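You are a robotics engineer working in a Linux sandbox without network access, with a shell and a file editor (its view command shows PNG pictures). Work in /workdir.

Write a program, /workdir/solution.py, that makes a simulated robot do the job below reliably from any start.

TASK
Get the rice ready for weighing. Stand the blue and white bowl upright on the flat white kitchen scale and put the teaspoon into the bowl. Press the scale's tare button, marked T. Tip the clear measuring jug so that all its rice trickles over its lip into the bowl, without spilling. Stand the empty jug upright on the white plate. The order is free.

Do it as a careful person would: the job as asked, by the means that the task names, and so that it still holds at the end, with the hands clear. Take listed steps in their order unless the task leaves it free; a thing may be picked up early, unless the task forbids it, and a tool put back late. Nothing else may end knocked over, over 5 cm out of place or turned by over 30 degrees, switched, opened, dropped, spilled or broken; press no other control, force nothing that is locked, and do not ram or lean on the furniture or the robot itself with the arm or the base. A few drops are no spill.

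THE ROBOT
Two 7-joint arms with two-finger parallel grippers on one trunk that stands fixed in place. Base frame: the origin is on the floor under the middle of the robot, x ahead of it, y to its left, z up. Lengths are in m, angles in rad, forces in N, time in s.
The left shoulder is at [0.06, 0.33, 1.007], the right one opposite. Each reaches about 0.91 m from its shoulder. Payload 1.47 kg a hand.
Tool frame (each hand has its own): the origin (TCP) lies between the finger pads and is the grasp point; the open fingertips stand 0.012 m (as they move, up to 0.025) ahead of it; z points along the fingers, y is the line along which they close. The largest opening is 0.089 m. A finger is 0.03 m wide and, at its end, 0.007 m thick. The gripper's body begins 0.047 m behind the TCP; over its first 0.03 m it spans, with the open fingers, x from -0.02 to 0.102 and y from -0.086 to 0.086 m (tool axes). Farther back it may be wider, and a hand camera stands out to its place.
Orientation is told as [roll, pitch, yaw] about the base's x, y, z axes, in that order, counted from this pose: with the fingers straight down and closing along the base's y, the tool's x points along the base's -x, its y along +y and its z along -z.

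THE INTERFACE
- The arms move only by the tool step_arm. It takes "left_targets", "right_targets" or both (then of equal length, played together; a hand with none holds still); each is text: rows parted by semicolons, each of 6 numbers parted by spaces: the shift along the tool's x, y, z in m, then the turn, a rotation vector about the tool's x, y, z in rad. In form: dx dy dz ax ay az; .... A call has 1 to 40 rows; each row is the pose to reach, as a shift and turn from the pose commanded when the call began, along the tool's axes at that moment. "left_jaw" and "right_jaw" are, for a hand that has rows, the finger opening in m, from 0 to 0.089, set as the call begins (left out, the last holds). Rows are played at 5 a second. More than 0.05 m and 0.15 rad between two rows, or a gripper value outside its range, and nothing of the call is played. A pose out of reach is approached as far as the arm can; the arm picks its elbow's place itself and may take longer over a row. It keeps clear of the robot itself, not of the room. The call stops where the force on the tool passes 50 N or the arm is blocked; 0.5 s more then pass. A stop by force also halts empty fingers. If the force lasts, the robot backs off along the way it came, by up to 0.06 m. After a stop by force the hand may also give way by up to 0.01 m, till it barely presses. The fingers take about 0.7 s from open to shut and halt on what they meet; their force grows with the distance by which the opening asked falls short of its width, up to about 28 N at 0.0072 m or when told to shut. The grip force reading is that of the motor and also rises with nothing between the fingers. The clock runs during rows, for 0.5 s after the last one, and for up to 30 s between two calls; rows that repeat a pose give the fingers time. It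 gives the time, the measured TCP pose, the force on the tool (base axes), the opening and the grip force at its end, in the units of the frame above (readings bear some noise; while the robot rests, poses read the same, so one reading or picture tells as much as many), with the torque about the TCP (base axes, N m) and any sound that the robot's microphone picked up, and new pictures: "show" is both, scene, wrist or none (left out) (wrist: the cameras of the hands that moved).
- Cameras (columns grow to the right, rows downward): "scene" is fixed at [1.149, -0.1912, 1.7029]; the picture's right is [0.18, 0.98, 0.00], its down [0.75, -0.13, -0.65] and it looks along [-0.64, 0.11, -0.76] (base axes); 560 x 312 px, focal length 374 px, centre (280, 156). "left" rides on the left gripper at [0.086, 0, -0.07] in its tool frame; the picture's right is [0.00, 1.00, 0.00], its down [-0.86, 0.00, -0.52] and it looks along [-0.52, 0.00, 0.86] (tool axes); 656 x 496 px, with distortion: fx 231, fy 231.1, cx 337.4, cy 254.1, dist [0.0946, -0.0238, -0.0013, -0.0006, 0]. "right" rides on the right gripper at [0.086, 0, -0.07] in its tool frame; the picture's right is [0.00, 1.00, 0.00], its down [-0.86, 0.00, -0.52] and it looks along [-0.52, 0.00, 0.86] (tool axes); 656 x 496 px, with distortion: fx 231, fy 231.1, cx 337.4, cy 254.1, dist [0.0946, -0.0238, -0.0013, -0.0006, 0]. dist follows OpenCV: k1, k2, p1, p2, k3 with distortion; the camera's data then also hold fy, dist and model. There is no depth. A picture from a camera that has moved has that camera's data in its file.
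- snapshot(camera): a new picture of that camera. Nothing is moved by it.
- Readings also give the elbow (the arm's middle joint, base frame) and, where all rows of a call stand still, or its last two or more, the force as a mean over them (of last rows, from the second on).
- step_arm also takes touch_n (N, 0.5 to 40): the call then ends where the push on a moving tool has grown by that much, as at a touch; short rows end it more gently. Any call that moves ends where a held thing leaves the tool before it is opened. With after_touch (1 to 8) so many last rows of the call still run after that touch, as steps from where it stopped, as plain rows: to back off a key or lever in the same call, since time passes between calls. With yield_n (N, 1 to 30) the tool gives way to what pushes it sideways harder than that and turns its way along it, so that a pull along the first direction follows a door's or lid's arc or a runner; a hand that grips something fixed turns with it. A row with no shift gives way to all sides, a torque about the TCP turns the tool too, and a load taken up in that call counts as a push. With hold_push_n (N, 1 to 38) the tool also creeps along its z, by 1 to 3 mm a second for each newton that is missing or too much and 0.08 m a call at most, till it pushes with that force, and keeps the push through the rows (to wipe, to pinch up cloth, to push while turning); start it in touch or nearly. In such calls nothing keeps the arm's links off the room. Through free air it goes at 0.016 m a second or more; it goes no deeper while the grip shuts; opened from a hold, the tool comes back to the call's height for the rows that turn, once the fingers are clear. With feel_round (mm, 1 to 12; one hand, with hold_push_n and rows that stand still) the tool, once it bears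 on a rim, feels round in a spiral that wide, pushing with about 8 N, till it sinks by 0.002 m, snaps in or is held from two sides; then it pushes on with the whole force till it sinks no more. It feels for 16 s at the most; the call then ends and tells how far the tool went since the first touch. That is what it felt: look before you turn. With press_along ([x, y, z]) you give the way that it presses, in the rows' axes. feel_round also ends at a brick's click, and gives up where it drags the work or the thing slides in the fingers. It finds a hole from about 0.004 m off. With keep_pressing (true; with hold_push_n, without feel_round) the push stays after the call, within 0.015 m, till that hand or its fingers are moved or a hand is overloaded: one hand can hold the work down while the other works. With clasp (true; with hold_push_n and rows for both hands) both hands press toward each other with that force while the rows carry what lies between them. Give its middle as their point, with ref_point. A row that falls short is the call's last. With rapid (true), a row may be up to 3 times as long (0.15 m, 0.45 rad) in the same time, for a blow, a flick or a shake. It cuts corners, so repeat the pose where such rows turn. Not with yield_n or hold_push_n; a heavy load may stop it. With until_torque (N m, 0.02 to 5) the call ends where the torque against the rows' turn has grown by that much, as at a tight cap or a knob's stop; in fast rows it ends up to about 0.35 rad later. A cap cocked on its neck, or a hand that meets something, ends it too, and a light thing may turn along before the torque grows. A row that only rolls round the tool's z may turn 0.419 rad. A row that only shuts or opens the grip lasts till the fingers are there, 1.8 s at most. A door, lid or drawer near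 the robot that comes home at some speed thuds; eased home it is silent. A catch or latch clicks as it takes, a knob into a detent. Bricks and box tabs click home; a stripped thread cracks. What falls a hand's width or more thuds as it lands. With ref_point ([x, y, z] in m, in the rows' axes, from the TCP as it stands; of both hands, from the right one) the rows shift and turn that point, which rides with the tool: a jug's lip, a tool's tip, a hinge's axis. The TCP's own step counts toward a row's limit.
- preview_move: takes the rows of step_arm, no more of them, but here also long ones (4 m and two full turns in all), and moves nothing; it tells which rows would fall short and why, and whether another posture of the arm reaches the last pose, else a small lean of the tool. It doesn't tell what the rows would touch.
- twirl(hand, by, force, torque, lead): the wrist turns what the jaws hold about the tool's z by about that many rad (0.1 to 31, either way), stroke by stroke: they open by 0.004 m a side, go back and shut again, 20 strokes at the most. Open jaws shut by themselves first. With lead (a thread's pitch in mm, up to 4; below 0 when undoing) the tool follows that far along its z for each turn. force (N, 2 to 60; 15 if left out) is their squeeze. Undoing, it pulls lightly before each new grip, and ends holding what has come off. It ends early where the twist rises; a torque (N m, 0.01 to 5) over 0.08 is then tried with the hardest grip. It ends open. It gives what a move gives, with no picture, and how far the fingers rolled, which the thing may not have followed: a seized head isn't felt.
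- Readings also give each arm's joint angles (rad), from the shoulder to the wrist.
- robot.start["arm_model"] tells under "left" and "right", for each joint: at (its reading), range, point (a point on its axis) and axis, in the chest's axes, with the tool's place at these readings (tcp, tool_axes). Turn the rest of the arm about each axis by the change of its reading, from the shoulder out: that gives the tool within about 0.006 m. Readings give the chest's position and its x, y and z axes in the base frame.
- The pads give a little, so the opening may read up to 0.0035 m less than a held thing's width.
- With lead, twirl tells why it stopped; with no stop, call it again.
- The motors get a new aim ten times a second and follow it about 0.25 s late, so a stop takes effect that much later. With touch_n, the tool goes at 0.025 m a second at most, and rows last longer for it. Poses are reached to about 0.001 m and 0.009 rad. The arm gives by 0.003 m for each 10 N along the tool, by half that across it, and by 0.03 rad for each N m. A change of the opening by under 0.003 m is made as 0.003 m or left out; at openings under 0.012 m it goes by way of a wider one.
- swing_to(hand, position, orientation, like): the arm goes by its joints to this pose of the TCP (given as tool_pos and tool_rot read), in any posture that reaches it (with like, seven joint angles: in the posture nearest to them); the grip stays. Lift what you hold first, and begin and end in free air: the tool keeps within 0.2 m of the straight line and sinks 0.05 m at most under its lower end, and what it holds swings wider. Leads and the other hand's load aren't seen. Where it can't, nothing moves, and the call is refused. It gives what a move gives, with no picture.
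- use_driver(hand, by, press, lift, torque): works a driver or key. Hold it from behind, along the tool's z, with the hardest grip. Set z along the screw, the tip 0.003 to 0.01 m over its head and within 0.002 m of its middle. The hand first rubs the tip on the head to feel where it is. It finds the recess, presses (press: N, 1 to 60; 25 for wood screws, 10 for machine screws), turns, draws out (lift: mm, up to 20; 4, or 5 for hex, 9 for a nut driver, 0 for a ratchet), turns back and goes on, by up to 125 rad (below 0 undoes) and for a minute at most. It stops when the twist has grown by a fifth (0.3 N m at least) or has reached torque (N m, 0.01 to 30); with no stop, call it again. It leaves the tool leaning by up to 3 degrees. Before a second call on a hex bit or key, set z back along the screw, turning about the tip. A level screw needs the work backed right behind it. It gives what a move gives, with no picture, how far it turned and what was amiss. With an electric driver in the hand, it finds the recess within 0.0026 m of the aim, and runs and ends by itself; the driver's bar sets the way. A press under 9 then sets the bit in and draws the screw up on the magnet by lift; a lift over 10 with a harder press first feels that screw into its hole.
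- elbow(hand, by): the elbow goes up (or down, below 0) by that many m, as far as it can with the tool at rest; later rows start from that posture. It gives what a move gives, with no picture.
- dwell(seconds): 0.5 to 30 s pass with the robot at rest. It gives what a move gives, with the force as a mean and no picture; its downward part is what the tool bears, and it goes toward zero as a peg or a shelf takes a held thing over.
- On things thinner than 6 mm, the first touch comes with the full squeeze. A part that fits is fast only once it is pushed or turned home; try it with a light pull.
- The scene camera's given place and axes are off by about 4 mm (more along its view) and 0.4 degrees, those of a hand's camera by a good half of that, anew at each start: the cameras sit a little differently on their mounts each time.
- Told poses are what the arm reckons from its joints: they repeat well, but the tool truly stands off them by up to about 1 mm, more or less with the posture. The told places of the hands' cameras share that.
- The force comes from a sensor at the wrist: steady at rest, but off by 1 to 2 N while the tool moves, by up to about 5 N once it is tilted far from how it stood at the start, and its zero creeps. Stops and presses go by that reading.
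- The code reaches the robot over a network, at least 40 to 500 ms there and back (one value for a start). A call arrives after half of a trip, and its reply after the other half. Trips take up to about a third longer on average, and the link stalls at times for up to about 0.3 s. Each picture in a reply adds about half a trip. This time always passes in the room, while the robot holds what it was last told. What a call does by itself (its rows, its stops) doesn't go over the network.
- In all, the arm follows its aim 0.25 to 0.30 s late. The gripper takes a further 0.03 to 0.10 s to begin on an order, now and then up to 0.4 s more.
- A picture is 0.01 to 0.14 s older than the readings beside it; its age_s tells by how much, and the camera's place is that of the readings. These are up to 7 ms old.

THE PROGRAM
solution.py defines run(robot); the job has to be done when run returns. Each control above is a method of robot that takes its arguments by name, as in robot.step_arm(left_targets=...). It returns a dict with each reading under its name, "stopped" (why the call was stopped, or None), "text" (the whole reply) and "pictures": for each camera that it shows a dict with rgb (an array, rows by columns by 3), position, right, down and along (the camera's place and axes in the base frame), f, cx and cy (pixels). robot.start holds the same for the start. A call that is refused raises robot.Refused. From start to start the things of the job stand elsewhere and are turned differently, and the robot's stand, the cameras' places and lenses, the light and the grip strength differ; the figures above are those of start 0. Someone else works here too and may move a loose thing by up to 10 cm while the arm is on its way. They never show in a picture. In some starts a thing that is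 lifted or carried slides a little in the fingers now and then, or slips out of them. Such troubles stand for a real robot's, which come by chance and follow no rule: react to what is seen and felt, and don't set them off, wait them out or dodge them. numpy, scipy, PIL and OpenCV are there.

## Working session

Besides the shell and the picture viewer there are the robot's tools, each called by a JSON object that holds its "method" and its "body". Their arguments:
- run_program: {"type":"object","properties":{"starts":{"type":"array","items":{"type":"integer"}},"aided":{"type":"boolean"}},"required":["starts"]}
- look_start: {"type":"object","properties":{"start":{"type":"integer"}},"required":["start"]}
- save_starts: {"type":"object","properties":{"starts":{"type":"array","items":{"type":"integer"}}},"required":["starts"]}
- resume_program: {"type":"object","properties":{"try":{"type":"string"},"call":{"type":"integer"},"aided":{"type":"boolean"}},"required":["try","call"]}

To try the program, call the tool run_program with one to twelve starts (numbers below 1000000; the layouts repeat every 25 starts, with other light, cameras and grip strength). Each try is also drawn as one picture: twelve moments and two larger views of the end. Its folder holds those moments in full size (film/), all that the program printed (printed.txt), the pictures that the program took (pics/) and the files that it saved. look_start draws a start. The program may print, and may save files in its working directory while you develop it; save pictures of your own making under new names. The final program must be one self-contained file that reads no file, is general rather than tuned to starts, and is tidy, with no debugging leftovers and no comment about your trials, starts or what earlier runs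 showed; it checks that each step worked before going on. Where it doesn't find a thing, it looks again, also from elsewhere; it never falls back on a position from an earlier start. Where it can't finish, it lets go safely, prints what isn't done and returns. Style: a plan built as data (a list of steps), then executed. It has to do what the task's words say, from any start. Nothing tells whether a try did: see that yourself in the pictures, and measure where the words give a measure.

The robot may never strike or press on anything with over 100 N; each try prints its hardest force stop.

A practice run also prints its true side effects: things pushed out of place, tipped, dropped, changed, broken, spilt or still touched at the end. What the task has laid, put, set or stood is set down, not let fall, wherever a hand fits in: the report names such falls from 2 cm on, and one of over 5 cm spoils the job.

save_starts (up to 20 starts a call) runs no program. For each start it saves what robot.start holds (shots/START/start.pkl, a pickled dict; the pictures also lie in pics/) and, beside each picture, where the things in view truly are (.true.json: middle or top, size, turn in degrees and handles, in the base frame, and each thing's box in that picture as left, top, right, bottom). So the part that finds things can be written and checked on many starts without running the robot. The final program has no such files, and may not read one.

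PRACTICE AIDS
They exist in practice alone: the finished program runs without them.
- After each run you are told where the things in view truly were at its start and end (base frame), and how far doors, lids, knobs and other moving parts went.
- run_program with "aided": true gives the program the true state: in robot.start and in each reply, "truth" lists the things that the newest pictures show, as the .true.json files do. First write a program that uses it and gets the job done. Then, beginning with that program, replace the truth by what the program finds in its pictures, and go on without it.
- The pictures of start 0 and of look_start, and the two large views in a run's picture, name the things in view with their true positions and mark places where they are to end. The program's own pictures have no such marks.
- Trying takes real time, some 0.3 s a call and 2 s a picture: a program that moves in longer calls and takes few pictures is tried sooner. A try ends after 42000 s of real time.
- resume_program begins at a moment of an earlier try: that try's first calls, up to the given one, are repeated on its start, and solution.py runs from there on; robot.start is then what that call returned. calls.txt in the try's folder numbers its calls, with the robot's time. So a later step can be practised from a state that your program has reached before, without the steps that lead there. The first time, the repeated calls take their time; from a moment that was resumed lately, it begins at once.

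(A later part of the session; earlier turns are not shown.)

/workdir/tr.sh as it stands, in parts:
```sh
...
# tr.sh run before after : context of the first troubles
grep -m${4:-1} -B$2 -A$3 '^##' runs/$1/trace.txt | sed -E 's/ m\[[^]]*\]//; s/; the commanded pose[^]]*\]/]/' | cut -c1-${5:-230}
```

```bash
cd /workdir && for s in 14 18 23 9; do echo "== $s"; grep -E "free_spoon/(feel|move)|^##|match spoon, " runs/026_start$s/trace.txt | grep -v " p-\?[1-9]" | sed -E 's/ q\[[^]]*\]//; s/ m\[[^]]*\]//; s/; the commanded pose.*one//; s/match spoon, however it lies/see/; s/move_spoon.free_spoon.//' | cut -c1-210; done; for s in 18 16; do grep -B4 "not in the fingers" runs/026_start$s/trace.txt | sed -E 's/ q\[[^]]*\]//; s/ m\[[^]]*\]//' | cut -c1-250; done
```

```text
== 14
   see 0.56 [0.53, 0.52, 0.63, 0.68] cpu 0.5 at [ 0.448 -0.216  0.76 ] -78 p-0 ERR [1.5 0.5 0. ] 0.4
## stand the bowl on the scale True [-0.004  0.107  0.007] -2.0 
   see 0.62 [0.69, 0.55, 0.75, 0.74] cpu 0.6 at [0.665 0.124 0.76 ] -2 p-0 ERR [ 1.4 -1.   0. ] 0.1
## put the teaspoon into the bowl: the spoon does not show where it was seen
   see 0.61 [0.67, 0.54, 0.76, 0.74] cpu 0.6 at [0.665 0.124 0.76 ] -2 p-0 ERR [ 0.9 -1.   0. ] -0.2
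158.2 l move p[0.7068, 0.137, 0.8034] f[-0.1, 0.4, 0.1] g0.0  
160.2 l feel p[0.7072, 0.1374, 0.7876] f[-0.1, 0.2, 0.5] g0.0 ["stopped in row 5 (left hand): the force on the tool changed by as much as was asked; the commanded pose now lies on the row's line"] spoon [0.664,
163.1 l move p[0.7069, 0.1972, 0.7866] f[0.0, -0.1, 0.2] g0.0  spoon [0.665, 0.14, 0.767] y10.0 t13 inhand [-0.053  0.019  0.047]
164.7 l move p[0.7058, 0.1966, 0.8162] f[0.0, 0.0, 0.2] g0.0  
   see 0.67 [0.74, 0.64, 0.73, 0.74] cpu 0.6 at [0.666 0.139 0.76 ] 12 p-0 ERR [ 1.4 -0.5  0. ] 2.2
## put the teaspoon into the bowl: no hand can get at the spoon
   see 0.72 [0.74, 0.71, 0.75, 0.74] cpu 0.6 at [0.667 0.139 0.76 ] 12 p-0 ERR [ 2.4 -0.5  0. ] 1.8
196.9 l move p[0.7053, 0.1498, 0.8076] f[0.2, 0.0, 0.4] g0.0  
198.7 l feel p[0.705, 0.1496, 0.794] f[0.1, 0.1, 0.8] g0.0 ["stopped in row 5 (left hand): the force on the tool changed by as much as was asked; the commanded pose now lies on the row's line"] spoon [0.666, 0.
201.5 l move p[0.7054, 0.2094, 0.7928] f[-0.1, 0.1, 0.3] g0.0  
203.2 l move p[0.7052, 0.2102, 0.8228] f[-0.2, 0.0, 0.3] g0.0  
   see 0.69 [0.67, 0.68, 0.72, 0.73] cpu 0.5 at [0.668 0.137 0.76 ] 11 p-0 ERR [ 1.9 -1.5  0. ] -0.3
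## put the teaspoon into the bowl: no hand can get at the spoon
   see 0.72 [0.71, 0.7, 0.76, 0.77] cpu 0.5 at [0.667 0.137 0.76 ] 11 p-0 ERR [ 1.4 -1.5  0. ] 0.1
232.0 l move p[0.7072, 0.1457, 0.8075] f[0.0, -0.2, 0.6] g0.0  
233.8 l feel p[0.7071, 0.1463, 0.7946] f[0.0, 0.0, 1.4] g0.0 ["stopped in row 5 (left hand): the force on the tool changed by as much as was asked; the commanded pose now lies on the row's line"] spoon [0.666, 
236.7 l move p[0.7076, 0.2059, 0.7947] f[0.2, -0.1, 2.5] g0.0  spoon [0.667, 0.197, 0.767] y11.0 t3 inhand [-0.02  -0.043  0.017]
238.3 l move p[0.7076, 0.2057, 0.8241] f[0.2, 0.0, 0.5] g0.0  spoon [0.666, 0.197, 0.767] y11.0 t5 inhand [-0.02  -0.051  0.045]
   see 0.60 [0.53, 0.59, 0.74, 0.77] cpu 0.5 at [0.667 0.197 0.76 ] 12 p-0 ERR [ 0.9 -0.   0. ] 1.0
## put the teaspoon into the bowl True [ 0.001 -0.021  0.064] 135.0 freed
== 18
   see 0.58 [0.53, 0.54, 0.73, 0.72] cpu 0.5 at [0.426 0.132 0.76 ] 178 p-0 ERR [ 3.5 -0.5  0. ] 0.8
## TROUBLE the spoon is not in the fingers
   see 0.54 [0.5, 0.51, 0.65, 0.68] cpu 0.5 at [0.431 0.057 0.76 ] 159 p-0 ERR [-0.1  1.3  0. ] -0.7
## stand the bowl on the scale True [-0.132  0.009  0.007] 89.0 
   see 0.59 [0.67, 0.56, 0.66, 0.62] cpu 0.5 at [0.491 0.131 0.76 ] 89 p-0 ERR [2.  3.4 0. ] -0.4
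142.1 l move p[0.4775, 0.1677, 0.8022] f[0.1, 0.2, -0.3] g0.0  
143.7 l feel p[0.4789, 0.1675, 0.7896] f[0.2, 0.2, 0.1] g0.0 ["stopped in row 5 (left hand): the force on the tool changed by as much as was asked; the commanded pose now lies on the row's line"] spoon [0.489, 
146.4 l move p[0.4183, 0.1676, 0.789] f[0.3, 0.1, 0.0] g0.0  spoon [0.48, 0.126, 0.767] y94.0 t13 inhand [ 0.05  -0.023  0.054]
147.9 l move p[0.4182, 0.168, 0.8186] f[-0.2, 0.0, -0.5] g0.0  
   see 0.63 [0.68, 0.63, 0.63, 0.63] cpu 0.6 at [0.483 0.13  0.76 ] 94 p-0 ERR [3.  4.4 0. ] 0.0
## put the teaspoon into the bowl: no hand can get at the spoon
   see 0.62 [0.71, 0.62, 0.61, 0.6] cpu 0.6 at [0.483 0.129 0.76 ] 95 p-0 ERR [2.5 3.4 0. ] 0.9
171.9 l move p[0.476, 0.1696, 0.8074] f[0.1, -0.3, -0.3] g0.0  
173.5 l feel p[0.4762, 0.1691, 0.7924] f[0.3, 0.2, -0.4] g0.0 ["stopped in row 5 (left hand): the force on the tool changed by as much as was asked; the commanded pose now lies on the row's line"] spoon [0.48, 
176.2 l move p[0.4159, 0.1699, 0.7912] f[0.2, 0.3, -0.2] g0.0  spoon [0.467, 0.126, 0.767] y100.0 t13 inhand [ 0.052 -0.036  0.035]
177.7 l move p[0.4159, 0.1699, 0.8214] f[0.3, 0.2, -0.8] g0.0  
   see 0.64 [0.69, 0.66, 0.63, 0.63] cpu 0.6 at [0.469 0.129 0.76 ] 100 p-0 ERR [1.5 3.4 0. ] 0.3
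## put the teaspoon into the bowl True [-0.004 -0.026  0.065] 119.0 freed
== 23
   see 0.63 [0.65, 0.57, 0.78, 0.76] cpu 0.5 at [0.44  0.016 0.76 ] -94 p-0 ERR [0.5 0.5 0. ] 0.4
## stand the bowl on the scale True [-0.133  0.007  0.007] -88.0 
   see 0.69 [0.65, 0.71, 0.77, 0.77] cpu 0.5 at [0.489 0.077 0.76 ] -87 p-0 ERR [ 1.5 -0.3  0. ] 1.1
142.6 l move p[0.4769, 0.0333, 0.802] f[0.1, 0.4, -0.4] g0.0  
144.6 l feel p[0.4767, 0.0344, 0.7887] f[0.4, 0.0, 0.3] g0.0 ["stopped in row 5 (left hand): the force on the tool changed by as much as was asked; the commanded pose now lies on the row's line"] spoon [0.487, 
147.6 l move p[0.4161, 0.0335, 0.7883] f[0.6, 0.0, 0.1] g0.0  spoon [0.486, 0.079, 0.767] y-91.0 t13 inhand [-0.051 -0.032  0.062]
149.4 l move p[0.416, 0.0337, 0.8173] f[0.3, -0.3, -0.2] g0.0  
   see 0.71 [0.7, 0.72, 0.75, 0.74] cpu 0.5 at [0.487 0.078 0.76 ] -89 p-0 ERR [ 1.5 -0.8  0. ] 1.7
## put the teaspoon into the bowl: no hand can get at the spoon
   see 0.69 [0.66, 0.68, 0.76, 0.76] cpu 0.5 at [0.488 0.078 0.76 ] -90 p-0 ERR [ 2.  -1.3  0. ] 1.4
185.8 l move p[0.4712, 0.0439, 0.8027] f[0.3, 0.1, -0.1] g0.0  
187.5 l feel p[0.4725, 0.0443, 0.7944] f[0.2, -0.1, 0.5] g0.0 ["stopped in row 4 (left hand): the force on the tool changed by as much as was asked; the commanded pose now lies on the row's line"] spoon [0.487,
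190.5 l move p[0.4125, 0.0439, 0.7938] f[0.7, 0.1, 0.4] g0.0  spoon [0.485, 0.079, 0.767] y-91.0 t0 inhand [-0.04  -0.03   0.068]
192.3 l move p[0.4123, 0.0439, 0.8237] f[0.3, 0.1, 0.3] g0.0  
   see 0.73 [0.72, 0.72, 0.77, 0.76] cpu 0.6 at [0.486 0.078 0.76 ] -90 p-0 ERR [ 1.5 -1.3  0. ] 1.5
## put the teaspoon into the bowl: the fingers met something on their way to the spoon
   see 0.70 [0.67, 0.72, 0.76, 0.75] cpu 0.5 at [0.487 0.079 0.76 ] -90 p-0 ERR [ 2.1 -0.4  0. ] 0.6
248.1 l move p[0.4713, 0.0354, 0.8029] f[0.4, 0.2, -0.1] g0.0  
250.0 l feel p[0.4706, 0.0347, 0.7876] f[0.0, 0.3, 1.1] g0.0 ["stopped in row 5 (left hand): the force on the tool changed by as much as was asked; the commanded pose now lies on the row's line"] spoon [0.484, 
253.0 l move p[0.4113, 0.0348, 0.7876] f[0.1, 0.3, 0.2] g0.0  spoon [0.47, 0.07, 0.767] y-112.0 t13 inhand [-0.039 -0.025  0.054]
255.6 l move p[0.4109, 0.0348, 0.8176] f[0.0, 0.0, 0.0] g0.0  
   see 0.71 [0.68, 0.7, 0.77, 0.76] cpu 0.5 at [0.47  0.069 0.76 ] -111 p-0 ERR [ 0.1 -0.9  0. ] 0.8
## put the teaspoon into the bowl True [-0.004 -0.023  0.065] 117.0 freed
== 9
   see 0.67 [0.68, 0.67, 0.66, 0.67] cpu 0.6 at [ 0.547 -0.023  0.76 ] 105 p-0 ERR [0. 3. 0.] -0.1
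## stand the bowl on the scale True [-0.131 -0.01   0.007] 94.0 
   see 0.68 [0.68, 0.69, 0.67, 0.67] cpu 0.5 at [0.592 0.011 0.76 ] 92 p-0 ERR [2.  2.4 0. ] -1.7
113.7 l move p[0.5759, 0.0489, 0.8027] f[0.4, -0.6, -0.1] g0.0  
115.1 l feel p[0.5758, 0.0487, 0.7923] f[0.2, -0.1, -0.1] g0.0 ["stopped in row 4 (left hand): the force on the tool changed by as much as was asked; the commanded pose now lies on the row's line"] spoon [0.59,
117.7 l move p[0.5158, 0.0487, 0.7925] f[0.5, -0.5, 0.1] g0.0  spoon [0.588, 0.008, 0.767] y93.0 t13 inhand [ 0.043 -0.032  0.068]
119.1 l move p[0.5158, 0.0485, 0.8219] f[0.5, -0.3, -0.4] g0.0  
   see 0.54 [0.65, 0.48, 0.62, 0.63] cpu 0.6 at [0.59  0.011 0.76 ] 94 p-0 ERR [2.5 2.9 0. ] 0.6
## put the teaspoon into the bowl: no hand can get at the spoon
   see 0.61 [0.7, 0.62, 0.6, 0.61] cpu 0.5 at [0.59 0.01 0.76] 95 p-0 ERR [2.  2.4 0. ] 1.5
## put the teaspoon into the bowl: the spoon does not show where it was seen
   see 0.59 [0.65, 0.58, 0.59, 0.58] cpu 0.5 at [0.59  0.012 0.76 ] 94 p-0 ERR [2.  3.9 0. ] 0.8
164.2 l move p[0.5742, 0.055, 0.8026] f[-0.1, -0.5, 0.2] g0.0  
165.9 l feel p[0.5735, 0.0537, 0.7882] f[0.2, -0.1, 0.3] g0.0 ["stopped in row 5 (left hand): the force on the tool changed by as much as was asked; the commanded pose now lies on the row's line"] 
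169.3 l move p[0.5143, 0.0537, 0.7872] f[0.3, 0.1, 0.1] g0.0  spoon [0.584, 0.013, 0.767] y103.0 t18 inhand [ 0.041 -0.034  0.064]
170.7 l move p[0.5141, 0.0546, 0.817] f[0.2, -0.4, 0.0] g0.0  
   see 0.69 [0.71, 0.69, 0.7, 0.69] cpu 0.5 at [0.586 0.014 0.76 ] 100 p-0 ERR [2.  0.9 0. ] -3.0
## put the teaspoon into the bowl: no hand can get at the spoon
   see 0.68 [0.7, 0.69, 0.68, 0.68] cpu 0.5 at [0.586 0.015 0.76 ] 100 p-0 ERR [2.  1.9 0. ] -2.9
196.2 l move p[0.5777, 0.0559, 0.8076] f[0.2, 0.3, 0.3] g0.0  
197.9 l feel p[0.5772, 0.056, 0.7923] f[0.0, -0.1, 0.8] g0.0 ["stopped in row 5 (left hand): the force on the tool changed by as much as was asked; the commanded pose now lies on the row's line"] spoon [0.584, 
200.5 l move p[0.5169, 0.056, 0.7925] f[1.0, 0.0, 2.4] g0.0  spoon [0.525, 0.01, 0.767] y104.0 t16 inhand [ 0.037 -0.021  0.032]
201.9 l move p[0.5174, 0.0562, 0.8216] f[0.3, -0.1, 0.2] g0.0  spoon [0.525, 0.011, 0.767] y104.0 t18 inhand [ 0.037 -0.012  0.06 ]
   see 0.66 [0.68, 0.7, 0.66, 0.66] cpu 0.5 at [0.526 0.012 0.76 ] 101 p-0 ERR [1.5 1.4 0. ] -3.1
## put the teaspoon into the bowl True [ 0.004 -0.022  0.066] 145.0 freed
   pic 12 left take/approach/make_sure 
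   match spoon 0.79 [0.78, 0.78, 0.82, 0.8] cpu 0.1 at [0.422 0.132 0.76 ] 177 p-0 ERR [-0.5  0.   0. ] 0.4
46.3 l take/feel p[0.4206, 0.1328, 0.7861] f[0.2, 0.3, -0.6] g0.0282  spoon [0.431, 0.056, 0.767] y160.0 t5 FREE
48.0 l take/set_jaw p[0.4207, 0.1328, 0.7862] f[0.1, 0.4, -0.5] g0.0  
## TROUBLE the spoon is not in the fingers
   pic 12 left take/approach/make_sure 
   match spoon 0.77 [0.77, 0.78, 0.81, 0.78] cpu 0.1 at [0.525 0.265 0.76 ] -46 p-0 ERR [ 2. -2.  0.] 0.3
43.0 l take/feel p[0.5263, 0.2632, 0.7854] f[0.0, 0.1, 0.1] g0.0281  spoon [0.577, 0.299, 0.767] y-43.0 t13 FREE
44.6 l take/set_jaw p[0.5263, 0.2631, 0.7854] f[0.2, -0.1, 0.1] g0.0  
## TROUBLE the spoon is not in the fingers
```

```bash
cd /workdir; ls; wc -l src/*; cat build.sh exp.sh hem.py
```

```text
body.py
build.sh
dev.py
disp.py
drop.py
e1.py
ed.py
endv.py
ev.py
exlib.py
exp.sh
final_v1.py
final_v2.py
geo.py
hem.py
hm.py
lg.py
m2.py
mc.py
mc_bowl.txt
mc_jug.txt
mc_spoon.txt
mont.py
odd.py
odd2.py
ov.py
pics
plantest.py
runs
shots
solution.py
sp.py
sp2.py
sp3.py
sp4.py
spv.py
src
src_v1
src_v2
src_v3
src_v4
start0
t1.py
t2.py
t3.py
tab.py
tr.sh
v
  150 src/a_head.py
  182 src/b_arm.py
  214 src/c_eyes.py
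    5 src/c_stub.py
  679 src/d_job.py
   81 src/z_dev.py
 1311 total
#!/bin/sh
# build.sh truth|dev|final
cd /workdir
case $1 in
truth) cat src/a_head.py src/b_arm.py src/c_stub.py src/d_job.py src/z_dev.py > solution.py;;
dev) cat src/a_head.py src/b_arm.py src/c_eyes.py src/d_job.py src/z_dev.py > solution.py;;
final) cat src/a_head.py src/b_arm.py src/c_eyes.py src/d_job.py > solution.py;;
esac
if [ -f src/c_eyes.py ]; then cat src/a_head.py src/b_arm.py src/c_eyes.py src/d_job.py src/z_dev.py > dev.py; else cp solution.py dev.py; fi
#!/bin/sh
# exp.sh body.py : the dev program with run() replaced
cd /workdir; cat src/a_head.py src/b_arm.py src/c_eyes.py src/d_job.py $1 src/z_dev.py > solution.py

def run(robot):
    global spoon_in
    job = Job(robot); rng = np.random.default_rng(int(abs(robot.start['left_tool_pos'][0]) * 1e5)); real = spoon_in
    j = lambda a: rng.uniform(-a, a)
    job.survey(); job.locate_jug(); job.locate('scale'); S = job.where['scale']
    for k in range(6):
        try:
            job.see_spoon_closely(); s = rng.choice([-1, 1]); side = rng.random() < .35
            goal = (S @ shift(-.018 + j(.02), .085 + .022, .0) @ turn(Z, (s + 1) * np.pi / 2 + j(.08)) if side else S @ shift(-.11 - .022, j(.025), .0) @ turn(Z, s * np.pi / 2 + j(.08)))
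            spoon_in = lambda *a: goal
            w = job.choose('spoon', (w for i, w in enumerate(job.spoon_ways()) if i % 96 < 2)); spoon_in = real
            job.take('spoon', w); job.bring(goal); job.lower(goal); job.at_work = ('spoon', w._replace(grip=w.grip._replace(opening=.016))); job.let_go(); break
        except Trouble as t:
            print('TROUBLE', t); attempt(job, 'free', [Job.recover])
    for step in PLAN[1:3]:
        for k in range(5):
            if not attempt(job, step.task, step.actions): attempt(job, 'free', [Job.recover])
            if step.done(job): break
        print(step.task, step.done(job), (TR['spoon']['centre'] - S[:3, 3]).round(3), TR['spoon']['yaw'], 'freed' * any('free_spoon' in l for l in OUT))
    job.overview()
```

```bash
cd /workdir; cat src/a_head.py src/b_arm.py
```

```text
"""Get the rice ready for weighing.

The hand cameras find the things by their outlines.  The bowl is stood on the
scale, the teaspoon is laid in it, the tare button is pressed, the jug is taken
by its handle and emptied by a roll of the wrist, and then stood on the plate.
PLAN, at the end of the file, lists these steps, each with its check.

Poses are 4 x 4 matrices in the base frame.  A thing's frame lies under its
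middle, at its foot; x points to the jug's lip, the spoon's head and the
scale's display.
"""
from collections import Counter, namedtuple
from functools import partial
from itertools import product

import cv2
import numpy as np
from numpy.linalg import inv, norm
from scipy.ndimage import maximum_filter1d
from scipy.spatial.transform import Rotation

DEG = np.pi / 180
X, Y, Z = np.eye(3)

# The table, and the sizes of the things (m).
TABLE, TABLE_EDGE = 0.76, 0.35    # its height, and the x at which it begins
EVERYWHERE = ((0.28, 0.90), (-0.66, 0.72), (-np.pi, np.pi))    # x, y and turn, as far as the arms reach
TRAVEL_HEIGHT = TABLE + 0.26
BOWL_RADIUS, BOWL_HEIGHT = 0.075, 0.068
PLATE_RADIUS, PLATE_HEIGHT, PLATE_FLOOR = 0.0995, 0.02, 0.0065
SCALE_HALF, SCALE_HEIGHT = (0.11, 0.085), 0.018
PAN, BUTTON = (-0.018, 0, 0.018), (0.086, 0.055, 0.021)
JUG_RADIUS, JUG_FOOT_RADIUS, JUG_HEIGHT = 0.06, 0.05, 0.145
JUG_LIP, JUG_HANDLE = (0.072, 0, 0.14), (-0.095, 0, 0.085)
SPOON_HEAD = (0.042, 0, 0.01)


class Trouble(Exception):
    """A step did not go as planned."""


# ---------------------------------------------------------------- geometry

def shift(x=0.0, y=0.0, z=0.0):
    pose = np.eye(4)
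    pose[:3, 3] = x, y, z
    return pose


def turn(axis, angle=1.0):
    pose = np.eye(4)
    pose[:3, :3] = cv2.Rodrigues(np.asarray(axis, float) * angle)[0]
    return pose


def aim(azimuth, dip):
    """The tool pointing along an azimuth and dipped below level, camera on top."""
    return turn(Z, azimuth) @ turn(Y, np.pi / 2 + dip) @ turn(Z, np.pi)


def place_of(pose, point=(0, 0, 0)):
    return np.asarray(point, float) @ pose[:3, :3].T + pose[:3, 3]


def heading(pose):
    return np.arctan2(pose[1, 0], pose[0, 0])


def pitch_of(pose):
    return -np.arcsin(pose[2, 0])


def wrap(angle):
    return (angle + np.pi) % (2 * np.pi) - np.pi


def raised(pose, by):
    return shift(z=by) @ pose


def at_least(pose, height):
    return raised(pose, max(0.0, height - pose[2, 3]))


def apart(a, b):
    """Level distance between two poses."""
    return norm(a[:2, 3] - b[:2, 3])


def difference(a, b):
    """The shift and the rotation vector, in base axes, that lead from a to b."""
    return b[:3, 3] - a[:3, 3], Rotation.from_matrix(b[:3, :3] @ a[:3, :3].T).as_rotvec()


def subdivide(path, length, angle, ease=1):
    """Poses along a path, at most a length and an angle apart, closer at both ends."""
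    legs = [difference(a, b) for a, b in zip(path, path[1:])]
    marks = np.cumsum([0] + [max(norm(s) / length, norm(r) / angle, 1e-6) for s, r in legs])
    count = np.arange(1, int(np.ceil(marks[-1])) + ease)
    strides = np.minimum(ease, np.minimum(count, count[::-1]))
    poses = []
    for mark in np.cumsum(strides) / strides.sum() * marks[-1]:
        leg = min(np.searchsorted(marks, mark, "right"), len(legs)) - 1
        part = (mark - marks[leg]) / (marks[leg + 1] - marks[leg])
        pose = turn(legs[leg][1], part) @ path[leg]
        pose[:3, 3] = path[leg][:3, 3] + part * legs[leg][0]
        poses.append(pose)
    return poses


def hand_balls(opening):
    """Balls (x, y, z, radius; tool frame) that cover fingers, gripper, wrist and camera."""
    half = opening / 2
    side = [(0.009, half + 0.003, 0.016, 0.006), (-0.009, half + 0.003, 0.016, 0.006),
            (0.008, half + 0.005, 0.003, 0.009), (-0.008, half + 0.005, 0.003, 0.009),
            (0, half + 0.008, -0.012, 0.016), (0, half + 0.018, -0.028, 0.016),
            (0, half + 0.03, -0.048, 0.018), (0, 0.03, -0.068, 0.02), (0, 0.02, -0.1, 0.042)]
    middle = [(0, 0, -0.15, 0.05), (0, 0, -0.2, 0.05), (0, 0, -0.25, 0.06), (-0.05, 0, -0.12, 0.03)]
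    camera = [(0.055, 0, -0.078, 0.012), (0.088, 0, -0.072, 0.024)]
    return np.array(side + [(x, -y, z, r) for x, y, z, r in side] + middle + camera)


# Each thing as upright posts (x, y, height, radius) in its own frame.
POSTS = {
    "bowl": [(0, 0, BOWL_HEIGHT, BOWL_RADIUS)],
    "plate": [(0, 0, PLATE_HEIGHT, PLATE_RADIUS)],
    "jug": [(0, 0, JUG_HEIGHT, JUG_RADIUS), (0.045, 0, JUG_HEIGHT, 0.028),
            (-0.072, 0, 0.138, 0.013), (-0.091, 0, 0.135, 0.013)],
    "scale": [(x, y, SCALE_HEIGHT, 0.025)
              for x in np.linspace(-0.085, 0.085, 7) for y in np.linspace(-0.06, 0.06, 5)],
    "spoon": [(x, 0, 0.014, 0.008) for x in np.linspace(-0.065, 0.065, 9)],
}

# The underside of each thing that is carried, as level discs (x, y, z, radius).
UNDERSIDES = {
    "bowl": [(0, 0, 0, BOWL_RADIUS)],
    "jug": [(0, 0, 0, JUG_FOOT_RADIUS + 0.005), (-0.091, 0, 0.02, 0.013)],
    "spoon": [(x, 0, 0, 0.015) for x in np.linspace(-0.066, 0.066, 6)],
}


def clearance(poses, balls, posts):
    """The least distance between balls that ride on the poses and upright posts."""
    centres = np.array([place_of(pose, balls[:, :3]) for pose in poses])[:, :, None]
    beside = norm(centres[..., :2] - posts[:, :2], axis=-1) - posts[:, 3]
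    above = centres[..., 2] - posts[:, 2]
    distance = np.where((beside > 0) & (above > 0), np.hypot(beside, above), np.maximum(beside, above))
    return (distance - balls[:, 3, None]).min()


# -------------------------------------------------------------------- arms

FINGERS_DOWN = np.diag([-1.0, 1.0, -1.0])
CAMERA_ON_TOOL, CAMERA_DIP = (0.086, 0, -0.07), 31.2 * DEG
ROWS_PER_SECOND, ROWS_PER_CALL = 5, 40
WIDE_OPEN = 0.089
STRAIGHTEST_ELBOW = 0.62
ARM_LENGTH, WRIST_BEHIND, WRIST_OFFSET = 0.642, 0.247, 0.076

# Joints 2 to 7 in the two postures that are used: hand from above, hand from the side.
FROM_ABOVE = (0.0, 0.0, 2.1, 0.0, 0.8, 0.0)
FROM_THE_SIDE = (0.3, 0.0, 2.0, 1.3, 1.3, -2.3)


class Arm:
    """One arm: its readings, its kinematics and its moves."""

    def __init__(self, robot, side, readings):
        self.robot, self.side, self.readings = robot, side, readings
        model = robot.start["arm_model"][side]
        chest = shift(*robot.start["chest position"])
        chest[:3, :3] = np.transpose(robot.start["chest axes"])
        tool = shift(*model["tcp"])
        tool[:3, :3] = Rotation.from_matrix(np.transpose(model["tool_axes"])).as_matrix()
        self.model_tool, self.model_joints = chest @ tool, np.array(model["at"])
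        self.pivots = place_of(chest, model["point"])
        self.axes = np.array(model["axis"]) @ chest[:3, :3].T
        self.axes /= norm(self.axes, axis=1, keepdims=True)
        self.low, self.high = np.array(model["range"]).T
        self.low[3] = STRAIGHTEST_ELBOW
        self.camera = None

    @property
    def pose(self):
        pose = shift(*self.readings[self.side + "_tool_pos"])
        angles = self.readings[self.side + "_tool_rot"]
        pose[:3, :3] = Rotation.from_euler("xyz", angles).as_matrix() @ FINGERS_DOWN
        return pose

    @property
    def joints(self):
        return np.array(self.readings[self.side + "_joint angles"])

    @property
    def gap(self):
        return self.readings[self.side + "_finger_gap"]

    def bearing(self, pose):
        """The azimuth of a pose as seen from the shoulder."""
        x, y = pose[:2, 3] - self.pivots[0, :2]
        return np.arctan2(y, x)

    def twist(self, pose):
        """How far the camera's side of a hanging hand is turned from facing outward."""
        return wrap(heading(pose) - self.bearing(pose))

    def may_reach(self, pose):
        """A quick test: whether the wrist would lie within the arm's length."""
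        x, y, z = place_of(inv(pose), self.pivots[0])
        return np.hypot(np.hypot(x, y) - WRIST_OFFSET, z + WRIST_BEHIND) < ARM_LENGTH

    def forward(self, joints):
        """The tool's pose and its Jacobian."""
        pose, axes, pivots = np.eye(4), [], []
        for axis, pivot, angle in zip(self.axes, self.pivots, joints - self.model_joints):
            axes.append(pose[:3, :3] @ axis)
            pivots.append(place_of(pose, pivot))
            link = turn(axis, angle)
            link[:3, 3] = pivot - link[:3, :3] @ pivot
            pose = pose @ link
        pose = pose @ self.model_tool
        return pose, np.hstack([np.cross(axes, pose[:3, 3] - np.array(pivots)), axes]).T

    def solve(self, target, joints, elbow_up=False):
        """Joint angles near the given ones that reach the target, or None."""
        joints = np.array(joints, float)
        for _ in range(40):
            pose, jacobian = self.forward(joints)
            error = np.concatenate(difference(pose, target))
            if norm(error) < 1e-3:
                return joints
            if elbow_up:
                jacobian[:, 2] = 0
            step = jacobian.T @ np.linalg.solve(jacobian @ jacobian.T + 2e-4 * np.eye(6), error)
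            joints += step * min(1.0, 0.4 / np.abs(step).max())
        return None

    def posture(self, target, style=FROM_ABOVE):
        """Joint angles, with the elbow up, that reach the target, or None."""
        seed = np.array([self.bearing(target) * self.axes[0, 2], *style])
        pose, jacobian = self.forward(seed)
        seed[6] += difference(pose, target)[1] @ jacobian[3:, 6]
        joints = self.solve(target, seed, elbow_up=True)
        if joints is not None:
            joints[6] = wrap(joints[6])
        return joints

    def leeway(self, path, joints):
        """How far (rad) the joints stay from their ends, and the wrist from straight, on a path."""
        least = np.inf
        for pose in [path[0]] + subdivide([path[0], *path], 0.06, 0.3):
            joints = None if joints is None else self.solve(pose, joints)
            if joints is None:
                return -np.inf
            least = min(least, *(joints - self.low), *(self.high - joints), abs(joints[5]) + 0.06)
            if least < 0:
                break
        return least

    def call(self, control, **arguments):
        try:
            reply = getattr(self.robot, control)(**arguments)
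        except self.robot.Refused as refusal:
            raise Trouble(f"{control} was refused: {refusal}") from refusal
        self.readings.update(reply)
        return reply

    def play(self, origin, poses, jaw=None, **options):
        """One step_arm call through poses, counted from the origin."""
        rows = [np.concatenate(difference(np.eye(4), inv(origin) @ pose)) for pose in poses]
        options[self.side + "_targets"] = "; ".join(" ".join(f"{v:.5f}" for v in row) for row in rows)
        if jaw is not None:
            options[self.side + "_jaw"] = jaw
        return self.call("step_arm", **options)

    def move(self, *path, speed=0.18, spin=0.65, jaw=None):
        """Follow a path in straight lines; it is trouble not to arrive."""
        poses = [self.pose]
        poses += subdivide([self.pose, *path], speed / ROWS_PER_SECOND, spin / ROWS_PER_SECOND, ease=3)
        count = min(ROWS_PER_CALL, int(3.0 * ROWS_PER_SECOND / spin))
        for first in range(0, len(poses) - 1, count):
            stopped = self.play(poses[first], poses[first + 1:first + 1 + count], jaw)["stopped"]
            if stopped:
                raise Trouble(stopped)
        off, askew = difference(self.pose, path[-1])
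        if norm(off) > 0.01 or norm(askew) > 0.08:
            raise Trouble(f"the {self.side} hand fell short of its pose")

    def feel(self, *path, force):
        """Follow a short path slowly; tell whether something was touched on the way."""
        poses = subdivide([self.pose, *path], 0.005, 0.05)[:ROWS_PER_CALL]
        return bool(self.play(self.pose, poses, touch_n=force)["stopped"])

    def set_jaw(self, opening):
        self.play(self.pose, [self.pose] * 3, opening)

    def wait(self, seconds):
        self.call("dwell", seconds=seconds)

    def rise(self):
        """Go up to the height of travel, drawing the hand in if the arm is too short for that."""
        if self.pose[2, 3] < TRAVEL_HEIGHT - 0.01:
            inward = -place_of(turn(Z, self.bearing(self.pose)), X)
            targets = [shift(*inward * by) @ at_least(self.pose, TRAVEL_HEIGHT) for by in np.arange(0, 0.1, 0.015)]
            self.move(next((t for t in targets if self.leeway([self.pose, t], self.joints) > 0), targets[2]))

    def travel(self, target, style=FROM_ABOVE):
        """Take the empty hand to a pose, passing high over the things with its fingers open."""
        self.rise()
        if self.gap < WIDE_OPEN - 0.004:
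            self.set_jaw(WIDE_OPEN)
        try:
            self.swing(target, style)
        except Trouble:
            # Go by way of open space in front of the shoulder.
            for pose, pose_style in ((self.pose, None), (target, style)):
                pose = pose.copy()
                pose[:3, 3] = self.pivots[0] + (0.48, 0, 0.08)
                self.swing(pose, pose_style)
            self.swing(target, style)

    def swing(self, target, style=None):
        """Go to a pose by the joints: in a posture of this style, or else near the present one."""
        joints = self.posture(target, style) if style else self.solve(target, self.joints)
        if joints is None:
            raise Trouble(f"a pose is out of the {self.side} hand's reach")
        if np.abs(joints - self.joints).max() > 0.02:
            angles = Rotation.from_matrix(target[:3, :3] @ FINGERS_DOWN).as_euler("xyz")
            self.call("swing_to", hand=self.side, position=target[:3, 3].tolist(),
                      orientation=angles.tolist(), like=np.clip(joints, self.low, self.high).tolist())
```

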